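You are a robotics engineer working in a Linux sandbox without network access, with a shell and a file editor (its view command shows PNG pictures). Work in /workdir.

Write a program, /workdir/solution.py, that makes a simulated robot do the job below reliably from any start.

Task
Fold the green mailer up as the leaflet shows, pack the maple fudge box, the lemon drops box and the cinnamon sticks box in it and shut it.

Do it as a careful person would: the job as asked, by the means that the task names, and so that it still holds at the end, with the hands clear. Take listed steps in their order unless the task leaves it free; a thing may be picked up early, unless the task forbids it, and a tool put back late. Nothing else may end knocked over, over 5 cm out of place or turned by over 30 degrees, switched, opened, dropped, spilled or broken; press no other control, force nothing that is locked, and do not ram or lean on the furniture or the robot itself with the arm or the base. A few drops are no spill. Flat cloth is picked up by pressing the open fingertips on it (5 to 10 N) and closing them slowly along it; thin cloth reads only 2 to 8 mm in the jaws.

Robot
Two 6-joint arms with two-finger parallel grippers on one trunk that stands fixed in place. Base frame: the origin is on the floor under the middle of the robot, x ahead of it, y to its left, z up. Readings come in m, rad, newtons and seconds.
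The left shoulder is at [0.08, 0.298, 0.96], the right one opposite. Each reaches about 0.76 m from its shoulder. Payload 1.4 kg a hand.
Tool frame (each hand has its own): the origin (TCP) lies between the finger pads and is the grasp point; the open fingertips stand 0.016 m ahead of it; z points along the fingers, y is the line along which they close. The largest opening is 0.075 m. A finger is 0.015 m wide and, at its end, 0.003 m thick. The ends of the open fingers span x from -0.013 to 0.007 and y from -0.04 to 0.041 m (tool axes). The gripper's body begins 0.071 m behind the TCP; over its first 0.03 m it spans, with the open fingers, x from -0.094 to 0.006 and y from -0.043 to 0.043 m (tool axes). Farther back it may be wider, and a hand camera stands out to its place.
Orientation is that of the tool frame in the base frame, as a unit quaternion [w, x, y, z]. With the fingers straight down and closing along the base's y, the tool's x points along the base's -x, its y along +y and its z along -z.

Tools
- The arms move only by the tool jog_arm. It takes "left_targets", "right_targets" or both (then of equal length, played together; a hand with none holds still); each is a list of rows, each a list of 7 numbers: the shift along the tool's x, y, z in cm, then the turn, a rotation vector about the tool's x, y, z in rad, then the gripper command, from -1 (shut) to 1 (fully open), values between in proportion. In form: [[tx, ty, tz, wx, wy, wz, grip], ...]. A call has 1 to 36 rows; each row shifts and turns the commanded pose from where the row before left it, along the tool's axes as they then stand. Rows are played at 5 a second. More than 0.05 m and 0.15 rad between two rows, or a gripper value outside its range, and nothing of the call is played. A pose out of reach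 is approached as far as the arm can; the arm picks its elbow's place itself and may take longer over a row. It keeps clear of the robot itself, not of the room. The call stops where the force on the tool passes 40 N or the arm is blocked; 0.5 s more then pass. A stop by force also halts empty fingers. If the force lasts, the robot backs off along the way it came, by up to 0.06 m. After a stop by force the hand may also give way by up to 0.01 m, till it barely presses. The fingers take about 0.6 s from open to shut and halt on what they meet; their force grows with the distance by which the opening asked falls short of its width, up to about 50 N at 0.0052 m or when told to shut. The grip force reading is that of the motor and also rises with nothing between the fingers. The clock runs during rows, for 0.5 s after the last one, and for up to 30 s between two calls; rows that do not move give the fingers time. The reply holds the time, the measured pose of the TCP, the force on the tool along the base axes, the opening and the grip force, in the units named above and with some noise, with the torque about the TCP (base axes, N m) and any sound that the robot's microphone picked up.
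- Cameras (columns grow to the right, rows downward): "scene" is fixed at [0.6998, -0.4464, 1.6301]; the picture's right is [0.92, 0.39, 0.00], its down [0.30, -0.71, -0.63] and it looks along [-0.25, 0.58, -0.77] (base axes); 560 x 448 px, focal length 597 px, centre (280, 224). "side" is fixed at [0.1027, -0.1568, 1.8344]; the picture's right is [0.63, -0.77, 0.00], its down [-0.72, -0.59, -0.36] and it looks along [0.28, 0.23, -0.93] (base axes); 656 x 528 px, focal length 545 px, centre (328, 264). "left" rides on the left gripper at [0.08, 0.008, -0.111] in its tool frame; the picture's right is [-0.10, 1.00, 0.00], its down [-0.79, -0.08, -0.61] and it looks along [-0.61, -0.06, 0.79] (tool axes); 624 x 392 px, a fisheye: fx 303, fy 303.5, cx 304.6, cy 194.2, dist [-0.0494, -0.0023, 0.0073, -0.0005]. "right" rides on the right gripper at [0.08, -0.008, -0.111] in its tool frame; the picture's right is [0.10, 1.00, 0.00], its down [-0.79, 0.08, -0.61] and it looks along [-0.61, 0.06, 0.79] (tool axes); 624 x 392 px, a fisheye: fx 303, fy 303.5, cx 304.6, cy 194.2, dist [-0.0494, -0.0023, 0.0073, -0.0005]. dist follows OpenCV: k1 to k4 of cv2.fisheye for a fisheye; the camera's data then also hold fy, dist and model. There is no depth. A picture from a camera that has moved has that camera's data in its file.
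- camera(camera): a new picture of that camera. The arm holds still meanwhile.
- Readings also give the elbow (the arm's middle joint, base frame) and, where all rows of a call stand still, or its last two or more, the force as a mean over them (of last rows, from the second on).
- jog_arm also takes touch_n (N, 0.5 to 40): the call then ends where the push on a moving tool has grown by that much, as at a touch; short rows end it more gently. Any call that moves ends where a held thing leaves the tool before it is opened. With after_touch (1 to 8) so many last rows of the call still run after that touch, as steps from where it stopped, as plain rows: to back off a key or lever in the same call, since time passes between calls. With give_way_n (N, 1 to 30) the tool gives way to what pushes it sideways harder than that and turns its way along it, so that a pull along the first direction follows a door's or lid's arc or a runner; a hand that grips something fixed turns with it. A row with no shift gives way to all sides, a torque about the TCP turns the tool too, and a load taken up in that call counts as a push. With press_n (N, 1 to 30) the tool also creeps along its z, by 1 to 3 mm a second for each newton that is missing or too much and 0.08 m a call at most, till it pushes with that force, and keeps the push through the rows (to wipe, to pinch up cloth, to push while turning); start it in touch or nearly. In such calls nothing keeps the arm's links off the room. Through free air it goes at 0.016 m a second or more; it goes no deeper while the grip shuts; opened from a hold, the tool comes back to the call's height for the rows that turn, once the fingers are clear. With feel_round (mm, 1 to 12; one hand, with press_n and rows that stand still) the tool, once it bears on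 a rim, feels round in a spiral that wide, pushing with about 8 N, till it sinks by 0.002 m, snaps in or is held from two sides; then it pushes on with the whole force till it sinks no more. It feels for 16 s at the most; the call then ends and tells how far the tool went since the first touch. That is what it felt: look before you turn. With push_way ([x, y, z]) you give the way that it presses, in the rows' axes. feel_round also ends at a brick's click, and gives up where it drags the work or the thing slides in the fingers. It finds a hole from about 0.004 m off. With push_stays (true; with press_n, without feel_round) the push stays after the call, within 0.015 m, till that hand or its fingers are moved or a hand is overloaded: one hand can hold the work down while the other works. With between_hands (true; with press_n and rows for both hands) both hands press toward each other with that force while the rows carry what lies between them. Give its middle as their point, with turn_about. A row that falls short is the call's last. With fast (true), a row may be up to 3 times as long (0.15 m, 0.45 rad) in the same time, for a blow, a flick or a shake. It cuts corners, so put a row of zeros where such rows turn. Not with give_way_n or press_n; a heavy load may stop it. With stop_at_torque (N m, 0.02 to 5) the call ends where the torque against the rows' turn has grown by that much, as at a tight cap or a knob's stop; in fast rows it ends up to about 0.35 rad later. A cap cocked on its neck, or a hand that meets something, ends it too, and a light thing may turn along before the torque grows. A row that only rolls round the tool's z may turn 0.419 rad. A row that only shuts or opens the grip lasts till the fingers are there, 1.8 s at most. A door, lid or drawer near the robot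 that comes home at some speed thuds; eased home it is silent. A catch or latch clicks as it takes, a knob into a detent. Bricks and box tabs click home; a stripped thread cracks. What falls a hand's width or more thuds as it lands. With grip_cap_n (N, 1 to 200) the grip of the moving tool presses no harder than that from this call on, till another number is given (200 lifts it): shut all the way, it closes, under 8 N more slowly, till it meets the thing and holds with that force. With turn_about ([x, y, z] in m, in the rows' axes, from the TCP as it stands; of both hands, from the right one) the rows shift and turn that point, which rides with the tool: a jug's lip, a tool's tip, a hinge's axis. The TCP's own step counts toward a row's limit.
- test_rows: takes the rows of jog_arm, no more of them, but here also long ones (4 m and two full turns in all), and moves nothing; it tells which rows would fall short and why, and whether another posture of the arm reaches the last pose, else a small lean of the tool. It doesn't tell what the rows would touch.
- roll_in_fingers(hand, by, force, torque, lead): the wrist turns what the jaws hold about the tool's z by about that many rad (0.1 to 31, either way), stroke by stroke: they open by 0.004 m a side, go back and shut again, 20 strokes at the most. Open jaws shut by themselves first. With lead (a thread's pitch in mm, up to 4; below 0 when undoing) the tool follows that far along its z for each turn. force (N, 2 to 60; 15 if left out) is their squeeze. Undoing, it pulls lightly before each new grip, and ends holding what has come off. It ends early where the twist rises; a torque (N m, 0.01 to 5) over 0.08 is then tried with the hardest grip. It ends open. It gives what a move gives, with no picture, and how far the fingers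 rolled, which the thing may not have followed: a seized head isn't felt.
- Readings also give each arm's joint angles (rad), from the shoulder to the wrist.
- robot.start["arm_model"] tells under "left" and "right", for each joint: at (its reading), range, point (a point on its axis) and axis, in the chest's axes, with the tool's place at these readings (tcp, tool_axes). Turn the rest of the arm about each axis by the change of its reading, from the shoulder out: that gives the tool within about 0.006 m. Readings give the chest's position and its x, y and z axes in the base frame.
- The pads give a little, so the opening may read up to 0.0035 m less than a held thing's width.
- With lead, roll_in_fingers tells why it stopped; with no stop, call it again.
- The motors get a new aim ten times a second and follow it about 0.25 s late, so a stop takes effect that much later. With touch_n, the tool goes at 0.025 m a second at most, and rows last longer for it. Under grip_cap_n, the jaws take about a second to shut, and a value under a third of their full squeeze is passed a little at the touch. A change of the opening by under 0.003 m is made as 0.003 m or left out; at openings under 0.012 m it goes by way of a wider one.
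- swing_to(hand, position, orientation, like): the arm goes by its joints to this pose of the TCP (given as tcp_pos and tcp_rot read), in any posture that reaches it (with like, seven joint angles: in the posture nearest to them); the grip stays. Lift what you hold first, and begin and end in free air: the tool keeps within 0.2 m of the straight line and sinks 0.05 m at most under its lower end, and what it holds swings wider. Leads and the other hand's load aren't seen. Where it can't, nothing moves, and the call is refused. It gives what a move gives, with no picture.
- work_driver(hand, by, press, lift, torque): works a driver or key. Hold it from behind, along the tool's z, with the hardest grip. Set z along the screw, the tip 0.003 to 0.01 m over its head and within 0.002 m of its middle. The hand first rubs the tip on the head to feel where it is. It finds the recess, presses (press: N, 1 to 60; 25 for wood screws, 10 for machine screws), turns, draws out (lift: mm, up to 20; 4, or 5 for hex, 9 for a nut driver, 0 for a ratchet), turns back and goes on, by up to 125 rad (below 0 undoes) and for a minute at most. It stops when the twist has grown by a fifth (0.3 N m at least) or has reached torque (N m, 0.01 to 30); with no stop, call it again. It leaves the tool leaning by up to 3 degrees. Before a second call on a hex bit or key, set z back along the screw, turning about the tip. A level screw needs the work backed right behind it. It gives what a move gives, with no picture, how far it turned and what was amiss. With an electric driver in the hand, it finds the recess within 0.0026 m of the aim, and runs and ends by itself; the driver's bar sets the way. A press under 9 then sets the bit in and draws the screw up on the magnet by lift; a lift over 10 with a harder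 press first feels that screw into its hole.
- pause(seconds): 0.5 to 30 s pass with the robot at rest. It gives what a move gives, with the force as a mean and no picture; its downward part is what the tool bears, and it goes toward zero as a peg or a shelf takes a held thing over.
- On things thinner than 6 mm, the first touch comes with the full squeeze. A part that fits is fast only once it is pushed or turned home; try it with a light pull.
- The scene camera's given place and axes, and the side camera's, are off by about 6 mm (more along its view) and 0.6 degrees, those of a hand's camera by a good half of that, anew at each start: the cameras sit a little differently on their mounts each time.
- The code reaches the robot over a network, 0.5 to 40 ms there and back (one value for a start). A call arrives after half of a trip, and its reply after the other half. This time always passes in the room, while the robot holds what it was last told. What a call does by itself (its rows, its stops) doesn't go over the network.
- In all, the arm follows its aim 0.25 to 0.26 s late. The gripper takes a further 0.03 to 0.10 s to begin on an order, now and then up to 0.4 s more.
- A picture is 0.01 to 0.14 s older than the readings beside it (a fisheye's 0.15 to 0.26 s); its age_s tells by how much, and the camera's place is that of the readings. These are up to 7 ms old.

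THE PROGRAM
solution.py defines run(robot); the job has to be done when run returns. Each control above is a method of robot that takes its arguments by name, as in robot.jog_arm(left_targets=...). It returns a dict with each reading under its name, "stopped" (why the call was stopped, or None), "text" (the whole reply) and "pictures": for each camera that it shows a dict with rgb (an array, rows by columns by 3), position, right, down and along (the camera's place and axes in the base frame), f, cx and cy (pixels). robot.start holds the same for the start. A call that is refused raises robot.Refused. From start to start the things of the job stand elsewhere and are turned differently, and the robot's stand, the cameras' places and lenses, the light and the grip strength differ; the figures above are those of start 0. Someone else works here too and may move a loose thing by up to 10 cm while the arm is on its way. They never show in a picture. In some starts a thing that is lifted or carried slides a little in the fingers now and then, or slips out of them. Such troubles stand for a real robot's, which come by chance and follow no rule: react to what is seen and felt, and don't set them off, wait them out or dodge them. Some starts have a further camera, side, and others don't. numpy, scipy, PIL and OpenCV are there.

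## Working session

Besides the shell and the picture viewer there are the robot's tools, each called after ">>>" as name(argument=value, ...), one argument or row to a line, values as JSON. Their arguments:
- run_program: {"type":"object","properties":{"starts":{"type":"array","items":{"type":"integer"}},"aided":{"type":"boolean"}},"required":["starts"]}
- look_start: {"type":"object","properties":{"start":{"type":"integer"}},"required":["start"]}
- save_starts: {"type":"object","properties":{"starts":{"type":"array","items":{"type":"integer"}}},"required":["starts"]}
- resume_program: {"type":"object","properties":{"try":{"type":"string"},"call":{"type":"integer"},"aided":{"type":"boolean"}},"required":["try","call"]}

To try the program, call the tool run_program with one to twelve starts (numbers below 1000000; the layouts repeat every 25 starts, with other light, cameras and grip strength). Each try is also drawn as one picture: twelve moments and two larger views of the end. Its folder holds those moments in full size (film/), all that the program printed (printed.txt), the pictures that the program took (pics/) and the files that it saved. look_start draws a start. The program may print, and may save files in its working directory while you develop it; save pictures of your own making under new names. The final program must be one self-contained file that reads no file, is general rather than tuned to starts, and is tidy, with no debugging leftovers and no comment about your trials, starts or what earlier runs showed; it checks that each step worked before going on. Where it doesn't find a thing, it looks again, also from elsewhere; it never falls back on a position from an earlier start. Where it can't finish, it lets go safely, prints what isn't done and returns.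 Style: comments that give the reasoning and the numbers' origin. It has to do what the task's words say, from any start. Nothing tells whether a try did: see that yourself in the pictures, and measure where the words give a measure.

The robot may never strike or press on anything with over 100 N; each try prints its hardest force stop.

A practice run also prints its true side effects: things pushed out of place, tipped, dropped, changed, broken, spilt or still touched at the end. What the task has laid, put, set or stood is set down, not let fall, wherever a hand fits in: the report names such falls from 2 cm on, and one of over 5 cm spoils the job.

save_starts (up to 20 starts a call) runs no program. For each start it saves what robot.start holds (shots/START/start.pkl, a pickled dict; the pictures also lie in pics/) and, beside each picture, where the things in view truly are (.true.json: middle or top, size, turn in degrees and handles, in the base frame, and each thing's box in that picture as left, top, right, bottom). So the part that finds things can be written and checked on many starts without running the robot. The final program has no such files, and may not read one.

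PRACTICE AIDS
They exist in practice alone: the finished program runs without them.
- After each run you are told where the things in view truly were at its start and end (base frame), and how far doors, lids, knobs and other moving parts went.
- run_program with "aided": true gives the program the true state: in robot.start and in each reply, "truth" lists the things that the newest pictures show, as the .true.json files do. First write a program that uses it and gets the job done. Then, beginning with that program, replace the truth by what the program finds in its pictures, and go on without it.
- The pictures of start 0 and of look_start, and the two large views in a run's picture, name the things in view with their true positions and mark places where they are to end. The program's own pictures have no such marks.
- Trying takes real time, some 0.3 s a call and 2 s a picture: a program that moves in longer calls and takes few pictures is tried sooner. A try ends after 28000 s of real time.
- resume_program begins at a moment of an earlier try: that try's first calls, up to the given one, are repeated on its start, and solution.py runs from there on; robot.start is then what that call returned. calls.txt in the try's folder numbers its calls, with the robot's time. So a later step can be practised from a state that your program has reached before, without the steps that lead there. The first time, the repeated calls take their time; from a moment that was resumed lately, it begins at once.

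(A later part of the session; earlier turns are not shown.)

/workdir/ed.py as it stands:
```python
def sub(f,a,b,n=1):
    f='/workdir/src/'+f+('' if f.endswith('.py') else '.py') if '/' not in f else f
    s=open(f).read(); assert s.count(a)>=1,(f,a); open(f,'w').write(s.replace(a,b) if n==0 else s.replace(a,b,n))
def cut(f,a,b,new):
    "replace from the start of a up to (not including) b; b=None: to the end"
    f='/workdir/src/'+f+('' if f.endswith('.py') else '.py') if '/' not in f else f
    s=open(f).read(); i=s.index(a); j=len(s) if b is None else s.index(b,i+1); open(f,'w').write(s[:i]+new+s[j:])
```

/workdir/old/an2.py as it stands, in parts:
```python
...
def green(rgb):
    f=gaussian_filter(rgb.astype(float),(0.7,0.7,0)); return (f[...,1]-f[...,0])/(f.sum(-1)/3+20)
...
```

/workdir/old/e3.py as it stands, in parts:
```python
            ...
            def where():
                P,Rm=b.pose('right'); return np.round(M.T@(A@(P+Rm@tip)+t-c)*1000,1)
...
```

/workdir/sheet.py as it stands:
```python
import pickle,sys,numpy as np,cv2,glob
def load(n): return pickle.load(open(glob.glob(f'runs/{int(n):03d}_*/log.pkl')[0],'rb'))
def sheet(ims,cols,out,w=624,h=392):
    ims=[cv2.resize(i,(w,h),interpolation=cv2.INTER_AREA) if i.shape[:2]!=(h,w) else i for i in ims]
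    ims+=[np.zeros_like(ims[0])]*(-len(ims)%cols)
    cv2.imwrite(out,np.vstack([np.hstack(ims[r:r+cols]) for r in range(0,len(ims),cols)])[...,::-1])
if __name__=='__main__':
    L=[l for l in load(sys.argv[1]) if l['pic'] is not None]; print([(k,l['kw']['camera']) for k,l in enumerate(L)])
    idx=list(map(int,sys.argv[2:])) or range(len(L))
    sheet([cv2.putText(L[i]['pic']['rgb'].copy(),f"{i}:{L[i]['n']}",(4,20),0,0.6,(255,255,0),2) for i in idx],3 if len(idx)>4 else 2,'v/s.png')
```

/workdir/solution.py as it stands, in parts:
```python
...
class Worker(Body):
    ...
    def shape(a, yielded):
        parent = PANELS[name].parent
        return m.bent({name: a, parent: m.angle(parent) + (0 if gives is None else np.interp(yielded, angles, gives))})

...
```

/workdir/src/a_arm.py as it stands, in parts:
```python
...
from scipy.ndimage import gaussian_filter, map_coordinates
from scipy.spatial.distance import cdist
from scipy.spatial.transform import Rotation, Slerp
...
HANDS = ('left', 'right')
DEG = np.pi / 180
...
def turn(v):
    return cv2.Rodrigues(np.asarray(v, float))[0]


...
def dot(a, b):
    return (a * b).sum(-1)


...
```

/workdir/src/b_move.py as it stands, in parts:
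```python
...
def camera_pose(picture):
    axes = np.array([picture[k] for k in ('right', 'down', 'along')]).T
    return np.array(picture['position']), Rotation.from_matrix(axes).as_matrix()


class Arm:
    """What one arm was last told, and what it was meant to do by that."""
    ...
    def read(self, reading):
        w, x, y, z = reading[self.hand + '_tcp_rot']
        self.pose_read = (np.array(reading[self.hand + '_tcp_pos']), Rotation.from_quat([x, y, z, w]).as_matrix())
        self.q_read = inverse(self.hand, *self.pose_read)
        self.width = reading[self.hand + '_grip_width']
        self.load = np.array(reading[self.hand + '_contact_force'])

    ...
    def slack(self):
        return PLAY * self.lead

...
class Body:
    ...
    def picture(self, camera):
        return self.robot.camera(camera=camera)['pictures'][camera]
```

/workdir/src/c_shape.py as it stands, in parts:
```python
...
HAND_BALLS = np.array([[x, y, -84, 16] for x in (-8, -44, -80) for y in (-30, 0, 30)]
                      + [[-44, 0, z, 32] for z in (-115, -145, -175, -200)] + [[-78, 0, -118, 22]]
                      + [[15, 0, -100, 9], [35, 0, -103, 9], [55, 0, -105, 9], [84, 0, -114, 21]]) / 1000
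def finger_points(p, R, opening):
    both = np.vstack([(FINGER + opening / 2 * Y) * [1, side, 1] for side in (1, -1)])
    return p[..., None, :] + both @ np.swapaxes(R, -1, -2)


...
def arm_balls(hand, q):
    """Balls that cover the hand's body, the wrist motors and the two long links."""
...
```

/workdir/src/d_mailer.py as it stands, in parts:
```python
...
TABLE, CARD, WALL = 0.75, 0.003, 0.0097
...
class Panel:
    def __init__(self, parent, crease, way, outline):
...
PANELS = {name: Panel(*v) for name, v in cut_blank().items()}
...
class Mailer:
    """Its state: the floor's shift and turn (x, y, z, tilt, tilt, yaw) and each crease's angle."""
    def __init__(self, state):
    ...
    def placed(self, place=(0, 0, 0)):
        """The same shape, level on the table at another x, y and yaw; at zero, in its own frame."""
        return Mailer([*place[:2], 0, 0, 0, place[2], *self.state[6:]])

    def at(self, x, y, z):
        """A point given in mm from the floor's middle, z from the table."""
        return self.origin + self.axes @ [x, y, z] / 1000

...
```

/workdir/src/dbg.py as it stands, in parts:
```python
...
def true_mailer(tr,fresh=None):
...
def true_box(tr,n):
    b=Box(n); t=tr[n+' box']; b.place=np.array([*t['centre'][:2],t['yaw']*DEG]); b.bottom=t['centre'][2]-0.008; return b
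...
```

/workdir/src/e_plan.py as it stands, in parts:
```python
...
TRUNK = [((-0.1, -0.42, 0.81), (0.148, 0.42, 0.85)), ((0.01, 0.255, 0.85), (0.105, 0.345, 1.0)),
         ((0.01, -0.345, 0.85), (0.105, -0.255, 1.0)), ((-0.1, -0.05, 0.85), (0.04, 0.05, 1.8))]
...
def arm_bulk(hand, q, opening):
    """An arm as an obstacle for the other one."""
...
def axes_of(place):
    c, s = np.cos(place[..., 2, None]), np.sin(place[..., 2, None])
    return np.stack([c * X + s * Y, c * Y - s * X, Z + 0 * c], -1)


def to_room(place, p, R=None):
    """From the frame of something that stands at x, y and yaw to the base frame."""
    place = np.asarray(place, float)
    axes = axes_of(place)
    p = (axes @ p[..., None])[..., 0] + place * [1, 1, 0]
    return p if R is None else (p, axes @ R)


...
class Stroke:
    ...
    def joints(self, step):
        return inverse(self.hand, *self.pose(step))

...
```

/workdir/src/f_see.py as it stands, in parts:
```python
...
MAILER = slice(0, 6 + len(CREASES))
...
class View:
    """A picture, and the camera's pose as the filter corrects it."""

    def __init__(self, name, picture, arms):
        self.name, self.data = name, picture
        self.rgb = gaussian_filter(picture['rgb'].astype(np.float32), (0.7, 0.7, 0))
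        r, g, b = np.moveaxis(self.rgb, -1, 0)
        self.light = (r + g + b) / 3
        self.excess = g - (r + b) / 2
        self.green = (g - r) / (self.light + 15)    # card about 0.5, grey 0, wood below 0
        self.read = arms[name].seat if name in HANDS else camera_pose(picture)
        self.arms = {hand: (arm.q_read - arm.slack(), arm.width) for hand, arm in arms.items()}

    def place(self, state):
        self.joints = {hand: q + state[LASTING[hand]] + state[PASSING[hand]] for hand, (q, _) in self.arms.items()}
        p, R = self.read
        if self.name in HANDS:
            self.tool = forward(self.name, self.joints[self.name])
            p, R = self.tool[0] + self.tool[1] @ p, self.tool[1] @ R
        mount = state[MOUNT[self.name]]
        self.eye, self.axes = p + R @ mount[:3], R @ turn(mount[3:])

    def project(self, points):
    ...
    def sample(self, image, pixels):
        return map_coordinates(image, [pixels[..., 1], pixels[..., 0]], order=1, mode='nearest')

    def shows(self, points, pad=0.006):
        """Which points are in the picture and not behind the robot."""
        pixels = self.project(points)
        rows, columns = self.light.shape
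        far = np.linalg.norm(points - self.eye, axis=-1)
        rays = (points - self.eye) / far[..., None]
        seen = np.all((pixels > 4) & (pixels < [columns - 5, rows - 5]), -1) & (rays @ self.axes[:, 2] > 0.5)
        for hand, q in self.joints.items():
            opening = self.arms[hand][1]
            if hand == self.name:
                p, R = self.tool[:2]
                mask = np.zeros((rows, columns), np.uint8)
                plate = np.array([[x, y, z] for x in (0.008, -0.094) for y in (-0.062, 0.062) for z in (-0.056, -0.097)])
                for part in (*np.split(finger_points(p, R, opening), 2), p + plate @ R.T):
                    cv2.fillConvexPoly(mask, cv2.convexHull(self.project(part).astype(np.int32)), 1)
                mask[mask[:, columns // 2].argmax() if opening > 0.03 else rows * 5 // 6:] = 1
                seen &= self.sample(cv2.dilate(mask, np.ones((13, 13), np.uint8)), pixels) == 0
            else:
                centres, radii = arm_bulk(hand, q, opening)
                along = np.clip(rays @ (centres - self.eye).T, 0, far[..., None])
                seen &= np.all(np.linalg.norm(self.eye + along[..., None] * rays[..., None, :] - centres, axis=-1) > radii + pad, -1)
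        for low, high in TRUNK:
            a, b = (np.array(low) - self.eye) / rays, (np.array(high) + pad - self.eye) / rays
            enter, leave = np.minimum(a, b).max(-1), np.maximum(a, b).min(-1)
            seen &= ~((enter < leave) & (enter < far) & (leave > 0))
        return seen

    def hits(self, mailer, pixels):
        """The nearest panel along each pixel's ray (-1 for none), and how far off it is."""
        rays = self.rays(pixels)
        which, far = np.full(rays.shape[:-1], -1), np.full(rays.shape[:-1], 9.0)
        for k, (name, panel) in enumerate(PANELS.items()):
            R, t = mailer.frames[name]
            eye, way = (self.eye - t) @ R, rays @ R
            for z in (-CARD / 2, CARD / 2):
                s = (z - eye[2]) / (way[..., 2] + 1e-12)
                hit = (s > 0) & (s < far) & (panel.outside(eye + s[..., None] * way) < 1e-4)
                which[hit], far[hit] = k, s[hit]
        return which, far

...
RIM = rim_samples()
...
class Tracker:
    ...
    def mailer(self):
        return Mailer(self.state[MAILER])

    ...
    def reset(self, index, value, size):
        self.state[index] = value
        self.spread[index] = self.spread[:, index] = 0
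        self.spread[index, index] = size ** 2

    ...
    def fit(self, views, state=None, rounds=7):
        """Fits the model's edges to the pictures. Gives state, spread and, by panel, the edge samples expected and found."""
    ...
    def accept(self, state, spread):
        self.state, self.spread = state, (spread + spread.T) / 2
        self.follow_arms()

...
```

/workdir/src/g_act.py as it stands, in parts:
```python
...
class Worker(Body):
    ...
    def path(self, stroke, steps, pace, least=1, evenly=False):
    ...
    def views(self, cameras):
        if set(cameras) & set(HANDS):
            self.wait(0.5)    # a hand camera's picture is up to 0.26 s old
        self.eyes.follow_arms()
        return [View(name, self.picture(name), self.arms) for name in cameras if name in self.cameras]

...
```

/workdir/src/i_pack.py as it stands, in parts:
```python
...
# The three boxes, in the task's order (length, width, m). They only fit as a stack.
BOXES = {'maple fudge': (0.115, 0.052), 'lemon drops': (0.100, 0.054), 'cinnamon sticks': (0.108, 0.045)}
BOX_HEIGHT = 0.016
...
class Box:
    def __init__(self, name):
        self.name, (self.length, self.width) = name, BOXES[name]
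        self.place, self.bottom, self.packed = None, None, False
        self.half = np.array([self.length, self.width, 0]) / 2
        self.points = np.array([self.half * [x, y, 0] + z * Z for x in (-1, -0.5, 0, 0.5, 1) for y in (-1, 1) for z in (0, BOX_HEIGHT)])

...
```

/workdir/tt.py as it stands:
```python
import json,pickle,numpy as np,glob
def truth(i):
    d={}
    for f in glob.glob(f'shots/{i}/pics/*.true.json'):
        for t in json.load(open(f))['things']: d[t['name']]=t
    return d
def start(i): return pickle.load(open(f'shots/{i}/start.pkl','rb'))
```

View /workdir/v/s.png

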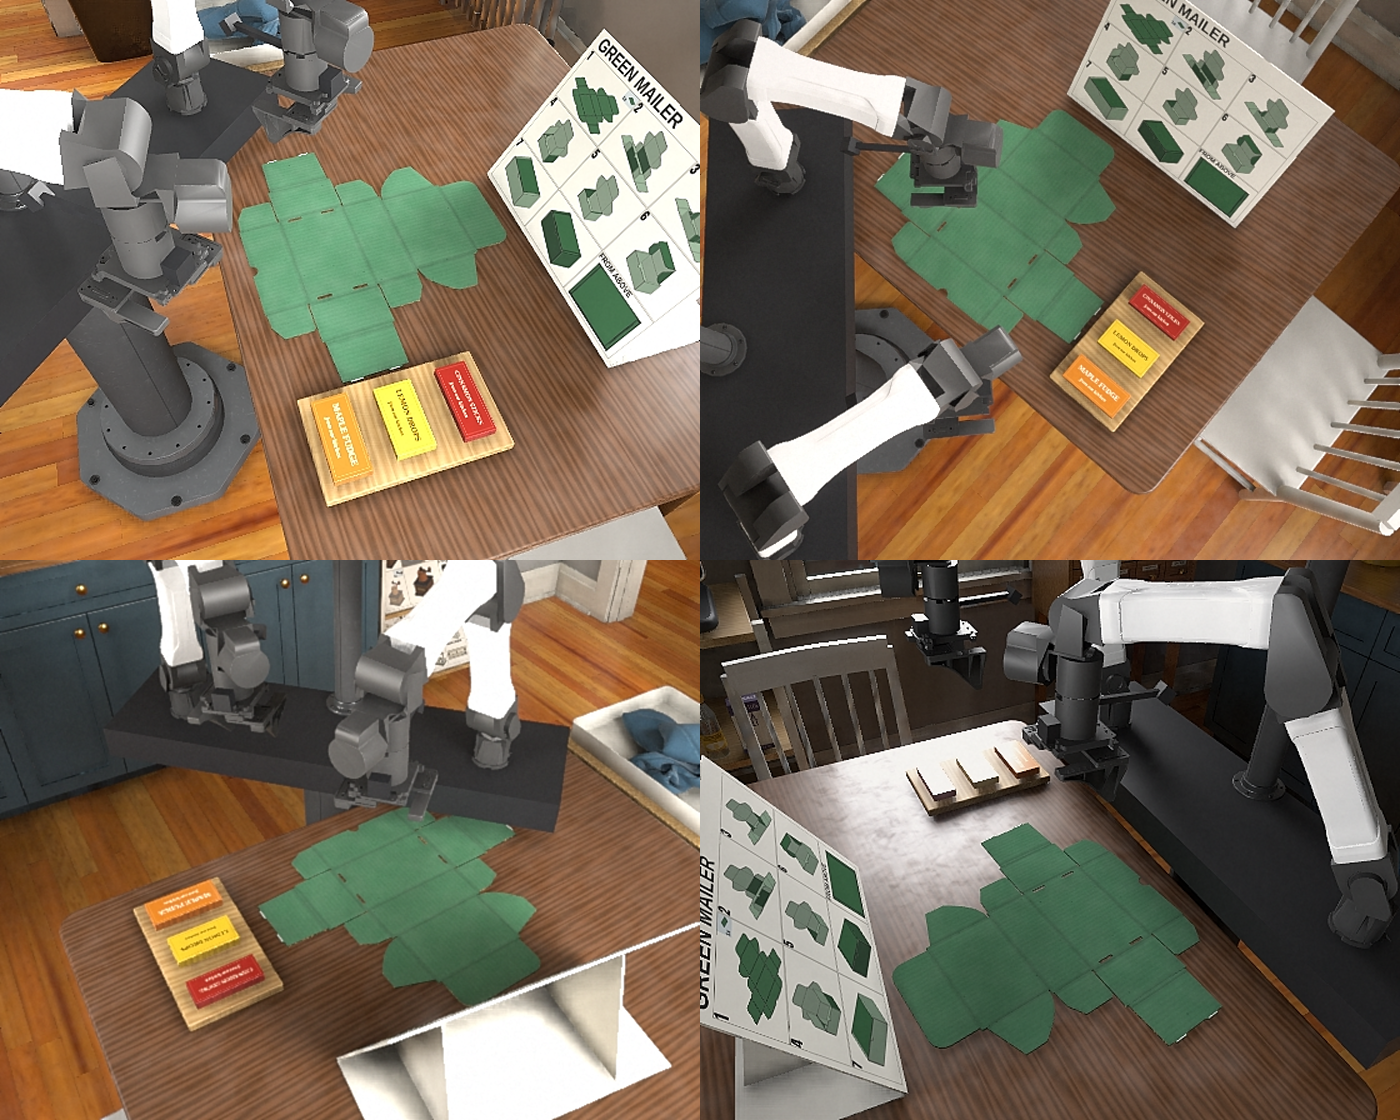

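```bash
cd /workdir; cat > t8.py <<'E'
from lib import *
from scipy.optimize import least_squares
i=8; s=start(i); arms={h:Arm(h,s) for h in HANDS}; tr=Tracker(arms); t=true_mailer(truth(i))
for k,sg in ((0,.0003),(1,.0003),(5,.002)): tr.reset(k,t.state[k],sg)
V=[View(c,s['pictures'][c],arms) for c in ('scene','side')]; st,sp,e,f=tr.fit(V); print(e.sum(),f.sum())
for v in V: v.place(st)
obs=[(0,(-1,0),(488/1.25,175/1.25)),(0,(-1,1),(604/1.25,29/1.25)),(0,(1,0),(609/1.25,366/1.25)),(1,(-1,0),(368/1.067,95/1.0606)),(1,(1,0),(536/1.067,226/1.0606)),(1,(1,1),(635/1.067,112/1.0606))]
def pt(p,a,b): return to_room(p[:3],np.stack([a,b*np.sin(p[3]),TABLE+p[6]+b*np.cos(p[3])],-1))
r=least_squares(lambda p:np.r_[np.concatenate([V[k].project(pt(p,a*p[4]/2,b*p[5]))-u for k,(a,b),u in obs]),p[6]*100],[.6,.4,-.8,.4,.4,.4,0]); p=r.x; print(p,r.fun.round(1))
a,b=np.meshgrid(np.arange(-.25,.25,.001),np.arange(.45,-.03,-.001)); ims=[]
for v in V:
    px=v.project(pt(p,a,b)).astype(np.float32); im=cv2.remap(v.data['rgb'],px[...,0],px[...,1],cv2.INTER_CUBIC); ims.append(im)
    g=(v.sample(v.green,px)>.08).astype(np.uint8); n,l,S,C=cv2.connectedComponentsWithStats(g)
    print([(round(c[0]-250),round(450-c[1]),int(x[4])) for c,x in zip(C[1:],S[1:]) if x[4]>300])
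cv2.imwrite('v/s.png',np.hstack(ims)[...,::-1])
E
python t8.py
```

```text
529 527
[0.7266 0.328 -0.7952 0.5119 0.417 0.3004 0.005213] [-0.1 -0.2 -0.2 0.1 0.2 0.4 0.7 -0.4 0.1 1.1 -0.7 -0.8 0.5]
[(188, 258, 10005), (2, 221, 2744), (-129, 216, 4278), (134, 136, 3308), (-139, 134, 2854), (-4, 134, 2680), (-3, 48, 5097), (-138, 49, 4790), (131, 44, 7721)]
[(135, 217, 1762), (-130, 216, 4002), (1, 215, 1800), (135, 135, 2728), (-141, 130, 2117), (-8, 121, 1172), (-137, 49, 4456), (-3, 48, 4751), (131, 43, 7407)]
```

View /workdir/v/s.png

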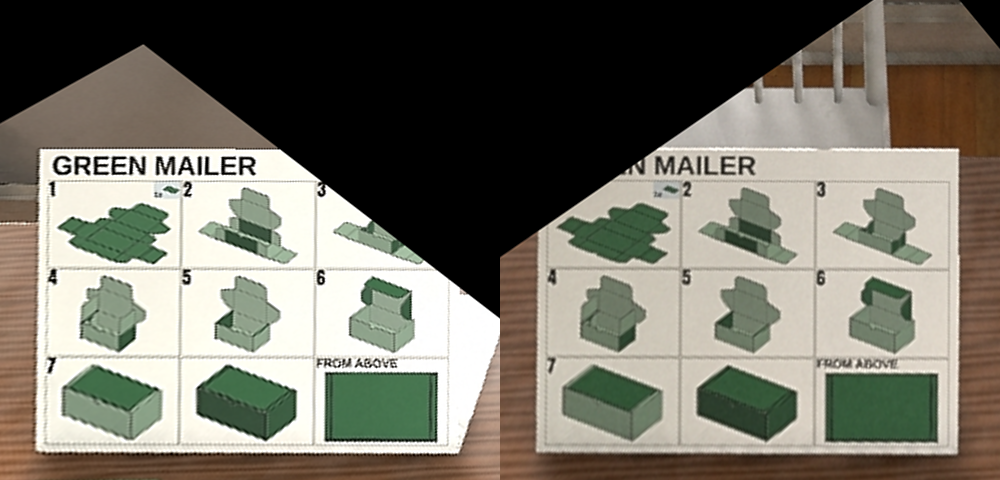

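```bash
cd /workdir; cat > t9.py <<'E'
from lib import *
D={}
for i in range(40):
    s=start(i); t=truth(i); arms={h:Arm(h,s) for h in HANDS}; tr=Tracker(arms); l=t['lemon drops box']; o=np.array([*l['centre'][:2],l['yaw']*DEG]); M=true_mailer(t)
    for c in s['pictures']:
        v=View(c,s['pictures'][c],arms); v.place(tr.state)
        g=np.array([[x,y,0] for x in np.linspace(-.03,.03,9) for y in np.linspace(-.012,.012,5)])
        P={n:to_room(true_box(t,n).place,g+.782*Z) for n in BOXES}; P['board']=to_room(o,g*[1,.3,1]+[0,.042,.766]); P['table']=to_room(o,g+[0,.19,.75]); P['card']=to_room(M.place,g+[0,.0,.753])
        for n,p in P.items():
            if v.shows(p).all() and (c not in HANDS or n in('card','table')):
                px=v.project(p); r,gg,b=[np.median(v.sample(v.rgb[...,k],px)) for k in range(3)]; D.setdefault(n,[]).append((r,gg,b,(r-gg)/(max(r,gg)+15),(gg-b)/(max(r,gg)+15),(gg-r)/((r+gg+b)/3+15)))
for n,d in D.items():
    d=np.array(d); print(n,len(d)); print(np.percentile(d,[0,5,25,50,75,95,100],axis=0).T.round(2)[[0,3,4,5]])
E
python t9.py
```

```text
maple fudge 73
[[187.7 199.8 225.2 238 243.8 249.6 251.6]
 [0.06 0.19 0.26 0.3 0.32 0.36 0.38]
 [0.07 0.26 0.3 0.32 0.34 0.38 0.43]
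 [-0.6 -0.56 -0.48 -0.42 -0.35 -0.25 -0.06]]
lemon drops 76
[[189.2 208.9 226.6 237.3 248.1 252.9 254.6]
 [0 0.01 0.08 0.12 0.14 0.18 0.2]
 [0 0.45 0.52 0.56 0.58 0.6 0.65]
 [-0.29 -0.25 -0.19 -0.16 -0.11 -0.01 0]]
cinnamon sticks 75
[[134.9 149.5 172.8 191.3 205.3 225.4 244.7]
 [0.01 0.37 0.52 0.56 0.59 0.64 0.66]
 [0.01 0.05 0.06 0.07 0.08 0.1 0.16]
 [-1.25 -1.15 -1.02 -0.94 -0.82 -0.51 -0.01]]
board 75
[[134.7 147.5 169.8 185.6 199.6 226.3 234.9]
 [0.01 0.12 0.16 0.18 0.19 0.21 0.26]
 [0.08 0.21 0.24 0.25 0.27 0.47 0.6]
 [-0.35 -0.28 -0.25 -0.23 -0.2 -0.14 -0.01]]
table 80
[[82.6 94.1 109.9 124.6 141.9 178 239.9]
 [0.01 0.12 0.21 0.24 0.27 0.29 0.33]
 [0.01 0.08 0.13 0.16 0.18 0.2 0.22]
 [-0.45 -0.39 -0.35 -0.31 -0.26 -0.14 -0.01]]
card 113
[[53.9 68.96 80.71 89.34 100.9 122.6 132.5]
 [-0.36 -0.35 -0.32 -0.32 -0.3 -0.28 -0.24]
 [0.18 0.2 0.23 0.25 0.26 0.29 0.29]
 [0.29 0.34 0.37 0.39 0.4 0.43 0.44]]
```

```bash
cd /workdir; cat > /tmp/p5.py <<'E'
import sys; sys.path.insert(0,'/workdir')
from ed import *
cut('f_see','    def __init__(self, name, picture, arms):','    def place(self, state):','''    def __init__(self, name, picture, arms, state):
        self.name, self.data = name, picture
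        r, g, b = np.moveaxis(gaussian_filter(picture['rgb'].astype(np.float32), (0.7, 0.7, 0)), -1, 0)
        self.light = (r + g + b) / 3
        self.excess = g - (r + b) / 2
        self.green = (g - r) / (self.light + 15)    # card about 0.4, grey 0, wood below 0
        self.tint = (r - g + 1j * (g - b)) / (np.maximum(r, g) + 8)    # the colour without its brightness
        self.read = arms[name].seat if name in HANDS else camera_pose(picture)
        self.arms = {hand: (arm.q_read - arm.slack(), arm.width) for hand, arm in arms.items()}
        self.place(state)
        self.depth = self.robot_depth()

    def like(self, tint, within):
        return np.clip(2 - 2 * np.abs(self.tint - tint) / within, 0, 1).astype(np.float32)

''')
cut('f_see','    def shows(self','    def hits(self','''    def robot_depth(self, pad=0.006):
        """For every fourth row and column, how far the view is free of the robot."""
        rows, columns = self.light.shape
        rays = self.rays(np.mgrid[:columns:4, :rows:4].T.astype(float))
        depth = np.where(rays @ self.axes[:, 2] > 0.5, 9.0, 0)    # a fisheye's picture ends at 60 degrees
        for hand, q in self.joints.items():
            opening = self.arms[hand][1]
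            centres, radii = arm_bulk(hand, q, opening)
            if hand == self.name:
                centres, radii = (a[len(HAND_BALLS):] for a in arm_balls(hand, q))
                p, R = self.tool[:2]
                mask = np.zeros((rows, columns), np.uint8)
                plate = np.array([[x, y, z] for x in (0.008, -0.094) for y in (-0.062, 0.062) for z in (-0.056, -0.097)])
                for part in (*np.split(finger_points(p, R, opening), 2), p + plate @ R.T):
                    cv2.fillConvexPoly(mask, cv2.convexHull(self.project(part).astype(np.int32)), 1)
                mask[mask[:, columns // 2].argmax() if opening > 0.03 else rows * 5 // 6:] = 1
                depth[mask[::4, ::4] > 0] = 0
            along = rays @ (centres - self.eye).T
            met = (along > 0) & (dot(centres - self.eye, centres - self.eye) - along ** 2 < (radii + pad) ** 2)
            depth = np.minimum(depth, np.where(met, along - radii, 9).min(-1))
        for low, high in TRUNK:
            a, b = (np.array(low) - self.eye) / rays, (np.array(high) + pad - self.eye) / rays
            enter, leave = np.minimum(a, b).max(-1), np.maximum(a, b).min(-1)
            depth = np.where((enter < leave) & (leave > 0), np.minimum(depth, enter), depth)
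        return cv2.erode(depth, np.ones((3, 3), np.uint8))

    def shows(self, points, pixels=None):
        """Which points are in the picture and not behind the robot."""
        pixels = self.project(points) if pixels is None else pixels
        rows, columns = self.light.shape
        u, v = np.moveaxis(pixels, -1, 0)
        free = self.depth[np.clip(v + 2, 0, rows - 1).astype(int) // 4, np.clip(u + 2, 0, columns - 1).astype(int) // 4]
        return (u > 4) & (v > 4) & (u < columns - 5) & (v < rows - 5) & (dot(points - self.eye, points - self.eye) < np.maximum(free, 0) ** 2)

    def values(self, image, points):
        """An image's values at points in the room, and zero where they cannot be seen."""
        pixels = self.project(points)
        return self.sample(image, pixels) * self.shows(points, pixels)

''')
open('/workdir/src/f_things.py','w').write('''

# ------------------------------------------------- finding things on the table
def sweep(views, images, model, weights, centre, reach, cell, yaws):
    """Lays a model's points at every place of a grid, and sums the images' weighted values there. Gives the best sum and its place."""
    n, m = int(reach / cell), int(np.linalg.norm(model[:, :2], axis=1).max() / cell) + 1
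    grid = centre[:2] + cell * np.mgrid[-n - m:n + m + 1, -n - m:n + m + 1].transpose(1, 2, 0)
    heights, level = np.unique(np.round(model[:, 2] / cell) * cell if np.ptp(model[:, 2]) > 0.02 else model[:, 2], return_inverse=True)
    layers = [sum(view.values(image, np.dstack([grid, np.full(grid.shape[:2], z)])) for view, image in zip(views, images)) for z in heights]
    best = -np.inf, None
    for yaw in yaws:
        cells = m + np.round(model @ turn(yaw * Z).T / cell).astype(int)
        sums = sum(w * layers[k][i:i + 2 * n + 1, j:j + 2 * n + 1] for w, k, (i, j, _) in zip(weights, level, cells))
        i, j = np.unravel_index(sums.argmax(), sums.shape)
        if sums[i, j] > best[0]:
            best = sums[i, j], np.r_[grid[m + i, m + j], yaw]
    return best


def search(views, images, model, weights, centre, reach, cell, yaws):
    _, place = sweep(views, images, model, weights, centre, reach, cell, yaws)
    return sweep(views, images, model, weights, place, 1.5 * cell, cell / 3, place[2] + (yaws[1] - yaws[0]) * np.linspace(-1, 1, 9))


def contrast(inside, outside):
    """A model that scores 1 for each view in which an image is 1 at some points and 0 at others."""
    return np.vstack([inside, outside]), np.r_[np.full(len(inside), 1 / len(inside)), np.full(len(outside), -1 / len(outside))]


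def outline(length, width, z, step=0.01):
    """Points round a rectangle, and the way outward at each."""
    parts = [(np.c_[np.linspace(-a, a, 2 + int(2 * a / step)), np.full(2 + int(2 * a / step), b)][1:-1] @ turn(k * np.pi / 2 * Z)[:2], k)
             for k, (a, b) in enumerate([(length / 2, width / 2), (width / 2, length / 2)] * 2)]
    return np.vstack([p for p, _ in parts]) + z * Z, np.vstack([0 * p + turn(k * np.pi / 2 * Z)[1] for p, k in parts])


def frame_model(length, width, z, inset):
    points, out = outline(length, width, z)
    return contrast(points - inset * out, points + inset * out)


def find_mailer(views, mailer, reach, yaws):
    """Wherever it stands, all of the card must look green."""
    own = mailer.placed()
    model = np.vstack([(0.85 * panel.corners + 0.15 * panel.middle) @ own.frames[name][0].T + own.frames[name][1] for name, panel in PANELS.items()])
    images = [np.clip((view.green - 0.15) / 0.1, -1, 1) for view in views]
    return search(views, images, model, np.full(len(model), 1 / len(model)), mailer.place, reach, 0.012, yaws)


# The leaflet is 0.42 by 0.3 m and leans back on a stand. It is known by its three rows of green drawings.
LEAFLET_LEAN = turn(-29.3 * DEG * X)


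def find_leaflet(views, near):
    drawings = [[x + dx, 0, z] for x in (-137, -3, 133) for z in (48, 134, 217) for dx in (-12, 12)]
    paper = [[x, 0, z] for x in (-200, -70, 65, 200) for z in (48, 134, 217)] + [[x, 0, 275] for x in (-137, -3, 133)]
    model = contrast(*(np.array(points) / 1000 @ LEAFLET_LEAN.T + TABLE * Z for points in (drawings, paper)))
    images = [np.clip(view.green / 0.1, 0, 1) + 0.5 * (np.abs(view.tint) > 0.15) * (view.green < 0) for view in views]
    paper = [np.clip(view.green / 0.1, 0, 1) for view in views]
    return search(views, paper, *model, near, 0.55, 0.015, np.arange(-180, 180, 6) * DEG)


BOARD = (0.15, 0.26, 0.016)    # that the boxes lie on


def find_board(views, near):
    """It is lighter than the table."""
    images = [np.log(view.light + 10) - 4.8 for view in views]
    return search(views, images, *frame_model(*BOARD[:2], TABLE + BOARD[2], 0.006), near, 0.1, 0.006, np.arange(0, 180, 4) * DEG)


def find_table_edge(views, near):
    """The line near the blank that has the table's brown on its far side only."""
    line = np.linspace(-0.35, 0.35, 36)[:, None] * X + TABLE * Z
    images = [view.like(0.25 + 0.17j, 0.15) for view in views]
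    return search(views, images, *contrast(line + 0.012 * Y, line - 0.012 * Y), near, 0.25, 0.008, np.arange(-170, -9, 2) * DEG)


def find_box(views, box, near, reach, bottoms):
    """By its colour, which must end at its outline. Gives score, place and the height that it lies at."""
    images = [view.like(box.tint, 0.2) for view in views]
    return max(((*search(views, images, *frame_model(box.length, box.width, z + BOX_HEIGHT * 0.7, 0.008), near, reach, 0.006, np.arange(0, 180, 8) * DEG), z)
                for z in bottoms), key=lambda found: found[0])


def fit_box(views, box, place, bottom):
    """Moves the box's outline onto the edge of its colour. Gives the contrast there, the place and the height."""
    images, (rim, out) = [view.like(box.tint, 0.2) for view in views], outline(box.length, box.width, 0, 0.005)

    def blur(x, gap):
        points, ways = to_room(x[:3] / [1, 1, 0.05], rim + x[3] * Z), out @ turn(x[2] / 0.05 * Z).T
        total = 0
        for view, image in zip(views, images):
            edge = points + BOX_HEIGHT * Z * (dot(ways, view.eye - points) < 0)[:, None]    # a side that shows has the same colour
            total += np.mean(view.shows(edge) * (view.sample(image, view.project(edge + gap * ways)) - view.sample(image, view.project(edge - gap * ways))))
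        return total
    x = np.r_[place * [1, 1, 0.05], bottom]
    for gap in (0.006, 0.003, 0.0015):
        x = minimize(blur, x, (gap,), 'Nelder-Mead', options={'initial_simplex': x + gap * np.vstack([np.eye(4), -np.ones(4) / 4]), 'xatol': 1e-4}).x
    return -blur(x, 0.003), x[:3] / [1, 1, 0.05], x[3]
''')
sub('f_things','''    images = [np.clip(view.green / 0.1, 0, 1) + 0.5 * (np.abs(view.tint) > 0.15) * (view.green < 0) for view in views]
    paper = [np.clip(view.green / 0.1, 0, 1) for view in views]
    return search(views, paper,''','''    return search(views, [np.clip(view.green / 0.1, 0, 1) for view in views],''')
sub('a_arm','from scipy.spatial.distance','from scipy.optimize import minimize\nfrom scipy.spatial.distance')
sub('i_pack',"BOXES = {'maple fudge': (0.115, 0.052), 'lemon drops': (0.100, 0.054), 'cinnamon sticks': (0.108, 0.045)}","BOXES = {'maple fudge': (0.115, 0.052, 0.32 + 0.34j), 'lemon drops': (0.100, 0.054, 0.12 + 0.59j), 'cinnamon sticks': (0.108, 0.045, 0.6 + 0.07j)}")
sub('i_pack','(self.length, self.width) = name','(self.length, self.width, self.tint) = name')
sub('g_act','View(name, self.picture(name), self.arms)','View(name, self.picture(name), self.arms, self.eyes.state)')
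E
python /tmp/p5.py; cat > t10.py <<'E'
from lib import *
import time,sys
OUT={}
for i in range(int(sys.argv[1]),int(sys.argv[2])):
    s=start(i); t=truth(i); arms={h:Arm(h,s) for h in HANDS}; tr=Tracker(arms); l=t['lemon drops box']; o=np.array([*l['centre'][:2],l['yaw']*DEG]); M=true_mailer(t); t0=time.time()
    V=[View(c,s['pictures'][c],arms,tr.state) for c in s['pictures'] if c!='side' or len(sys.argv)>3]
    rel=lambda p:np.r_[axes_of(o).T[:2,:2]@(p[:2]-o[:2])*1000,((p[2]-o[2])/DEG+90)%180-90].round(0)
    err=lambda p,q,m=360:np.r_[(p[:2]-q[:2])*1000,((p[2]-q[2])/DEG+m/2)%m-m/2].round(0)
    sc,p=find_mailer(V,Mailer(tr.state[MAILER]).placed((.4,0,0)),.45,np.arange(-180,180,8)*DEG); out=f'{i} M {sc:.2f}{err(p,M.place)}'
    tr.state[[0,1,5]]=p; st,sp,e,f=tr.fit(V); tr.accept(st,sp); out+=f' {f.sum()}/{e.sum()}'
    for v in V: v.place(st)
    sc,q=find_leaflet(V,p); out+=f' L {sc:.2f}{rel(q)}'; OUT[i]=q
    sc,q=find_table_edge(V,p); out+=f' E {sc:.2f}{rel(q)[1:]}'; ps=[]
    for n in BOXES:
        b=true_box(t,n); sc,q,z=find_box(V,b,p,.55,[.766]); c,q2,z=fit_box(V,b,q,z); out+=f' {n[0]} {sc:.2f}{err(q,b.place,180)}'; ps.append(q)
    sc,q=find_board(V,np.median(ps,0)); out+=f' B {sc:.2f}{rel(q)}'
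    print(out,f'{time.time()-t0:.0f}s',flush=True)
pickle.dump(OUT,open(f'/tmp/leaf{sys.argv[1]}.pkl','wb'))
E
export OMP_NUM_THREADS=1 OPENBLAS_NUM_THREADS=1; (python t10.py 0 13 >/tmp/a.txt 2>&1 &) ; python t10.py 13 25 > /tmp/b.txt 2>&1; sleep 15; cat /tmp/a.txt /tmp/b.txt
```

```text
0 M 1.55[-1 7 0] 560/573 L 1.05[-297 313 2] E 1.05[-206 0] m 0.80[-78 -110 1] l 1.00[-6 -2 -5] c 1.00[-6 0 -3] B 0.90[-1 -7 0] 1s
1 M 1.47[67 30 119] 92/547 L 1.18[-345 236 -4] E 1.21[-216 -3] m 1.06[-10 -21 1] l 1.03[-18 -19 -1] c 1.00[-20 -24 -3] B 0.54[5 -30 1] 1s
2 M 0.66[-38 -4 13] 258/262 L 0.67[-354 279 -3] E 0.85[-201 0] m 0.74[-182 -112 -5] l 0.30[-34 -31 5] c 0.44[-16 -3 -5] B 0.52[-4 -73 2] 1s
3 M 1.40[22 149 -130] 66/475 L 0.90[-387 347 -2] E 0.97[-161 -1] m 0.70[-341 192 -49] l 1.00[-7 39 -3] c 1.00[-9 39 1] B 0.70[-30 20 1] 1s
4 M 1.51[71 93 -120] 66/738 L 1.10[-362 63 64] E 1.65[-134 -3] m 1.16[20 64 0] l 0.94[-18 82 4] c 1.30[-14 74 -2] B 0.56[-50 -18 -2] 1s
5 M 1.62[72 -19 131] 74/509 L 0.85[-256 59 -52] E 1.05[-163 0] m 1.00[-90 -58 87] l 0.99[15 16 1] c 1.00[9 12 -1] B 0.45[-4 -15 4] 1s
6 M 1.68[115 14 118] 79/664 L 1.18[-317 -1 -45] E 1.60[-194 0] m 0.93[-231 -54 -1] l 0.71[5 -17 -1] c 1.00[8 -11 1] B 0.76[18 -3 0] 1s
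7 M 1.46[43 59 -87] 72/555 L 1.20[-263 30 -24] E 0.87[-155 -10] m 0.72[-393 57 -53] l 1.00[1 35 -3] c 0.99[2 35 -1] B 0.57[-21 25 0] 1s
8 M 1.84[23 98 -100] 88/651 L 1.16[-342 32 64] E 1.27[-182 -2] m 0.70[-287 94 51] l 0.84[-29 43 -1] c 1.00[-32 39 -7] B 0.79[-49 6 0] 1s
9 M 1.68[87 -56 120] 87/670 L 1.14[-404 69 -63] E 0.84[-147 0] m 0.74[82 96 -88] l 0.69[10 20 -4] c 0.77[4 8 -6] B 0.66[48 44 88] 1s
10 M 1.66[85 -5 130] 43/480 L 1.19[-315 -4 -32] E 0.91[-206 -3] m 1.07[0 9 1] l 1.01[-30 -17 1] c 1.00[-32 -23 -5] B 0.73[-8 -26 0] 1s
11 M 1.18[105 -4 93] 101/593 L 0.93[-505 -4 -9] E 1.37[-131 0] m 0.98[-82 564 -6] l 0.56[-36 132 -14] c 0.52[-60 114 -22] B 0.38[-48 60 -89] 1s
12 M 1.35[11 152 -126] 67/496 L 1.20[-436 370 3] E 0.69[-167 0] m 0.88[-395 204 -83] l 0.56[-19 53 1] c 1.00[-16 63 -1] B 0.63[-51 33 2] 1s
13 M 1.16[80 38 113] 69/535 L 1.24[-333 316 -2] E 0.61[-42 -59] m 0.92[-283 -169 1] l 0.87[-11 13 3] c 0.67[-10 3 -3] B 0.61[-6 -64 0] 1s
14 M 1.27[61 -38 130] 75/546 L 0.81[-256 -123 -9] E 0.81[-212 -1] m 0.74[-332 111 -33] l 1.00[14 -61 -5] c 0.99[10 -70 1] B 0.62[59 -25 -3] 1s
15 M 1.39[45 78 119] 65/533 L 1.21[-310 261 -6] E 0.72[-146 -23] m 0.82[-247 40 -1] l 1.00[-11 -5 -3] c 0.97[-11 -5 1] B 0.71[-1 -11 1] 1s
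16 M 1.30[87 -31 123] 101/515 L 1.11[-270 300 -3] E 0.69[-185 -12] m 0.81[-322 96 -57] l 1.01[20 -24 -3] c 1.00[24 -34 1] B 0.59[38 -4 -1] 1s
17 M 1.46[81 -42 116] 96/625 L 1.10[-301 -8 -38] E 0.72[-241 -8] m 0.97[-119 -92 7] l 0.35[-27 -25 1] c 1.00[-34 -17 -3] B 0.52[-7 -25 1] 1s
18 M 1.59[-24 42 -2] 579/588 L 1.32[-266 296 -6] E 1.50[-190 -2] m 1.05[-309 122 -67] l 1.38[-1 2 1] c 0.99[-1 4 1] B 0.97[2 2 0] 1s
19 M 1.64[73 3 131] 75/560 L 1.15[-221 78 -60] E 1.27[-148 -2] m 0.97[-35 -121 -21] l 1.04[27 7 5] c 0.94[20 5 -1] B 0.84[11 27 0] 1s
20 M 1.51[50 32 108] 77/531 L 1.12[-412 298 -2] E 1.48[-210 0] m 0.95[-158 -138 -27] l 1.03[-43 2 3] c 0.99[-39 0 1] B 0.81[-28 -25 -1] 1s
21 M 1.37[91 14 124] 70/494 L 0.85[-406 154 -43] E 0.90[-226 2] m 0.81[-178 -124 -5] l 1.00[-42 -4 -5] c 1.00[-46 -4 -1] B 0.73[-24 -33 2] 1s
22 M 1.54[95 61 120] 66/606 L 1.19[-288 60 -88] E 1.18[-156 -1] m 0.97[-306 -85 7] l 1.02[34 7 -3] c 1.00[32 3 -3] B 0.77[23 30 -1] 1s
23 M 1.60[40 95 -119] 92/642 L 1.09[-273 61 74] E 0.92[-159 -3] m 1.00[-178 -103 87] l 0.95[2 49 -3] c 0.89[6 53 -3] B 0.68[-25 22 1] 1s
24 M 1.42[89 -60 126] 61/535 L 0.84[-286 68 -56] E 1.20[-222 3] m 1.13[-32 23 15] l 1.03[-22 -39 5] c 1.00[-22 -43 -3] B 0.69[16 -53 -1] 1s
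```

```bash
cd /workdir; cat > /tmp/p6.py <<'E'
import sys; sys.path.insert(0,'/workdir')
from ed import *
sub('f_see',"return np.clip(2 - 2 * np.abs(self.tint - tint) / within, 0, 1).astype(np.float32)",'''"""From 1 for a colour down to -1 for any that is so far from it."""
        return np.clip(3 - 4 * np.abs(self.tint - tint) / within, -1, 1).astype(np.float32)''')
sub('f_things','''an image is 1 at some points and 0 at others."""
    return np.vstack([inside, outside]), np.r_[np.full(len(inside), 1 / len(inside)), np.full(len(outside), -1 / len(outside))]''','''an image is 1 at some points and -1 at others."""
    return np.vstack([inside, outside]), np.r_[np.full(len(inside), 0.5 / len(inside)), np.full(len(outside), -0.5 / len(outside))]''')
sub('f_things','np.clip(view.green / 0.1, 0, 1)','np.clip(view.green / 0.05 - 1, -1, 1)')
sub('f_things','np.log(view.light + 10) - 4.8','np.clip(4 * np.log((view.light + 10) / 135), -1.5, 1.5)')
sub('f_things','total += np.mean(view.shows(edge) *','total += 0.5 * np.mean(view.shows(edge) *')
sub('f_things','''    return search(views, images, model, np.full(len(model), 1 / len(model)), mailer.place, reach, 0.012, yaws)
''','''    weights = np.full(len(model), 1 / len(model))
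    if not own.state[6:].round(1).any():    # round a flat blank, nothing is green
        ring = np.unique(np.round((RIM[::3, 2:5] + 0.025 * RIM[::3, 8:11]) / 0.01), axis=0) * 0.01 + TABLE * Z
        model, weights = contrast(model, ring[own.gap(ring, PANELS) > 0.015])
    return search(views, images, model, weights, mailer.place, reach, 0.012, yaws)
''')
E
python /tmp/p6.py; python - <<'E'
s=open('/workdir/t10.py').read()
a=s.index("    sc,p=find_mailer"); b=s.index("    for v in V: v.place(st)")
s=s[:a]+'''    F=[find_mailer([v],Mailer(tr.state[MAILER]).placed((.4,0,0)),.45,np.arange(-180,180,8)*DEG) for v in V]; k=np.argmax([f[0] for f in F]); sc,p=F[k]; out=f'{i} M {V[k].name} {sc:.2f}{err(p,M.place)}'
    tr.state[[0,1,5]]=p; good=[]
    for k in np.argsort([-f[0] for f in F]):
        st,sp,e,f=tr.fit([V[k]]); out+=f' {f.sum()}/{e.sum()}'
        if f.sum()>max(40,.7*e.sum()): tr.accept(st,sp); good.append(V[k])
    V=good; st=tr.state; p=tr.mailer.place
'''+s[b:]
open('/workdir/t10.py','w').write(s)
E
export OMP_NUM_THREADS=1 OPENBLAS_NUM_THREADS=1; (python t10.py 0 13 >/tmp/a.txt 2>&1 &) ; python t10.py 13 25 > /tmp/b.txt 2>&1; sleep 5; cat /tmp/a.txt /tmp/b.txt
```

```text
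0 M scene 0.90[3 7 0] 281/286 191/191 88/96 L 1.05[-301 309 -3] E 0.83[-218 -10] m 0.71[-102 -77 -9] l 1.03[-10 -3 -1] c 1.00[-6 1 -3] B 1.31[1 -6 0] 1s
1 M scene 0.85[-9 2 1] 267/268 191/191 108/116 L 1.23[-372 301 3] E 1.52[-198 -2] m 0.97[-88 -223 -27] l 1.03[-2 3 -1] c 1.00[-4 0 -3] B 1.28[1 -3 -1] 1s
2 M left 0.56[6 -16 3] 177/177 82/86 0/0 L 0.60[-332 284 2] E 0.84[-198 -1] m 0.76[-22 -230 -27] l 0.42[-32 399 81] c 0.51[-30 -21 -1] B 0.86[-1 -2 0] 1s
3 M scene 0.67[-2 5 0] 229/233 191/192 105/112 L 0.95[-399 239 -36] E 1.61[-200 0] m 0.82[-95 -158 -33] l 1.15[-9 1 3] c 1.00[-5 3 -3] B 1.49[-3 -4 0] 1s
4 M scene 0.86[11 21 0] 248/252 181/181 165/166 L 0.98[-418 -74 -6] E 2.44[-191 -2] m 1.64[5 10 0] l 2.49[7 -2 0] c 1.98[3 -4 2] B 1.53[4 5 -1] 1s
5 M scene 0.79[-4 5 -1] 270/271 199/199 169/177 L 1.12[-313 294 4] E 1.25[-193 -2] m 0.95[-55 -210 -25] l 1.02[-4 -4 -1] c 1.06[2 -6 3] B 1.53[4 -4 0] 1s
6 M scene 0.73[3 -6 0] 291/296 197/197 169/173 L 1.05[-328 309 2] E 1.92[-197 -2] m 0.82[-339 151 1] l 0.71[-11 -4 -1] c 1.00[-8 2 1] B 1.45[-2 -5 0] 1s
7 M scene 0.77[-13 3 -1] 254/258 181/181 85/88 L 1.21[-377 307 -2] E 0.72[-184 -18] m 0.96[-122 -254 -17] l 0.99[-2 2 -1] c 0.99[-5 4 -1] B 1.06[-2 -1 1] 1s
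8 M scene 0.88[3 10 0] 297/299 181/181 147/149 L 0.93[-203 308 -3] E 1.17[-202 0] m 0.88[-113 -234 -25] l 0.84[-5 -5 -3] c 1.00[-4 1 -3] B 1.65[1 -3 -1] 1s
9 M scene 0.99[3 -4 0] 301/301 214/219 207/207 L 1.00[-368 306 -6] E 0.82[-180 1] m 0.75[127 87 -86] l 1.33[15 7 2] c 1.77[7 11 2] B 1.37[-3 5 0] 1s
10 M right 0.63[-15 15 0] 203/206 188/190 184/185 L 0.92[-280 327 -2] E 1.06[-195 -1] m 1.01[33 25 -1] l 1.21[-3 1 -3] c 1.00[1 -1 -3] B 1.88[2 1 0] 1s
11 M scene 0.89[5 -8 1] 281/283 147/154 98/100 L 0.80[-464 -6 -10] E 1.57[-194 -1] m 1.09[46 -6 -2] l 1.00[10 6 2] c 0.84[4 14 2] B 1.15[0 8 1] 1s
12 M scene 0.79[3 8 0] 251/252 189/189 104/111 L 1.25[-380 309 3] E 1.52[-201 0] m 0.85[-151 -116 -87] l 0.65[-7 -1 1] c 1.00[-2 7 1] B 1.25[-3 1 1] 2s
13 M scene 0.78[8 6 1] 248/265 169/170 49/112 L 1.22[-332 325 -2] E 0.89[-193 -2] m 0.78[-13 9 -1] l 0.83[-9 5 1] c 0.58[0 -15 9] B 0.71[5 -4 0] 1s
14 M scene 0.73[1 -18 0] 294/301 202/202 104/112 L 1.02[-321 315 -2] E 1.52[-189 -1] m 0.65[-155 -97 51] l 1.10[9 -1 -3] c 0.97[11 -2 1] B 1.34[11 4 0] 1s
15 M scene 0.82[-19 14 -1] 236/237 179/179 80/82 L 1.26[-314 283 -3] E 1.22[-197 -1] m 0.89[-59 -234 -23] l 1.13[-5 1 -5] c 0.95[-5 5 1] B 1.32[-1 -3 0] 2s
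16 M scene 0.66[-17 5 -3] 253/253 193/193 86/90 L 1.18[-344 343 -2] E 1.09[-196 -2] m 0.79[-174 -65 -3] l 1.07[-6 1 3] c 1.00[-4 5 -1] B 1.15[1 0 0] 1s
17 M scene 0.86[-3 2 0] 289/291 210/210 123/132 L 1.09[-307 304 -2] E 1.42[-198 0] m 0.86[29 27 -1] l 0.38[-159 -250 45] c 1.02[-4 8 3] B 1.44[-3 -1 0] 1s
18 M scene 0.89[-16 38 0] 254/256 133/140 192/192 L 1.25[-268 296 -6] E 1.47[-190 -2] m 0.89[-107 -112 -1] l 1.37[1 2 3] c 1.05[1 4 -1] B 1.08[4 3 0] 1s
19 M scene 0.79[-7 -1 1] 246/252 219/219 180/181 L 1.03[-250 165 -39] E 1.35[-191 -1] m 0.99[-2 10 1] l 1.97[2 6 3] c 1.31[1 6 1] B 1.76[1 10 1] 1s
20 M scene 0.80[-6 -12 0] 262/267 195/195 104/108 L 1.07[-391 316 -2] E 1.51[-205 0] m 0.85[7 345 15] l 1.09[-8 -5 3] c 0.99[-4 -7 1] B 1.43[2 -8 0] 2s
21 M scene 0.76[-13 -6 0] 269/276 186/187 89/99 L 1.24[-424 284 4] E 1.22[-201 0] m 0.77[-73 -144 -89] l 1.08[-3 8 1] c 1.00[-7 6 1] B 1.24[-6 -4 0] 1s
22 M scene 0.90[-5 17 0] 275/280 163/163 108/113 L 1.00[-325 302 4] E 1.57[-197 -1] m 0.80[-5 356 -47] l 1.14[-1 -4 1] c 1.00[1 0 -3] B 1.18[5 -4 0] 1s
23 M scene 0.91[8 11 -1] 273/275 204/204 150/156 L 1.11[-297 317 4] E 1.13[-197 -2] m 0.71[-230 14 -5] l 1.00[2 -6 -3] c 0.99[2 -2 -1] B 0.77[9 -3 0] 2s
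24 M left 0.63[13 -20 6] 198/199 195/198 234/237 L 1.32[-278 313 3] E 1.04[-198 0] m 1.45[1 -1 1] l 1.64[-3 1 -1] c 1.06[-3 1 3] B 1.36[1 0 -1] 1s
```

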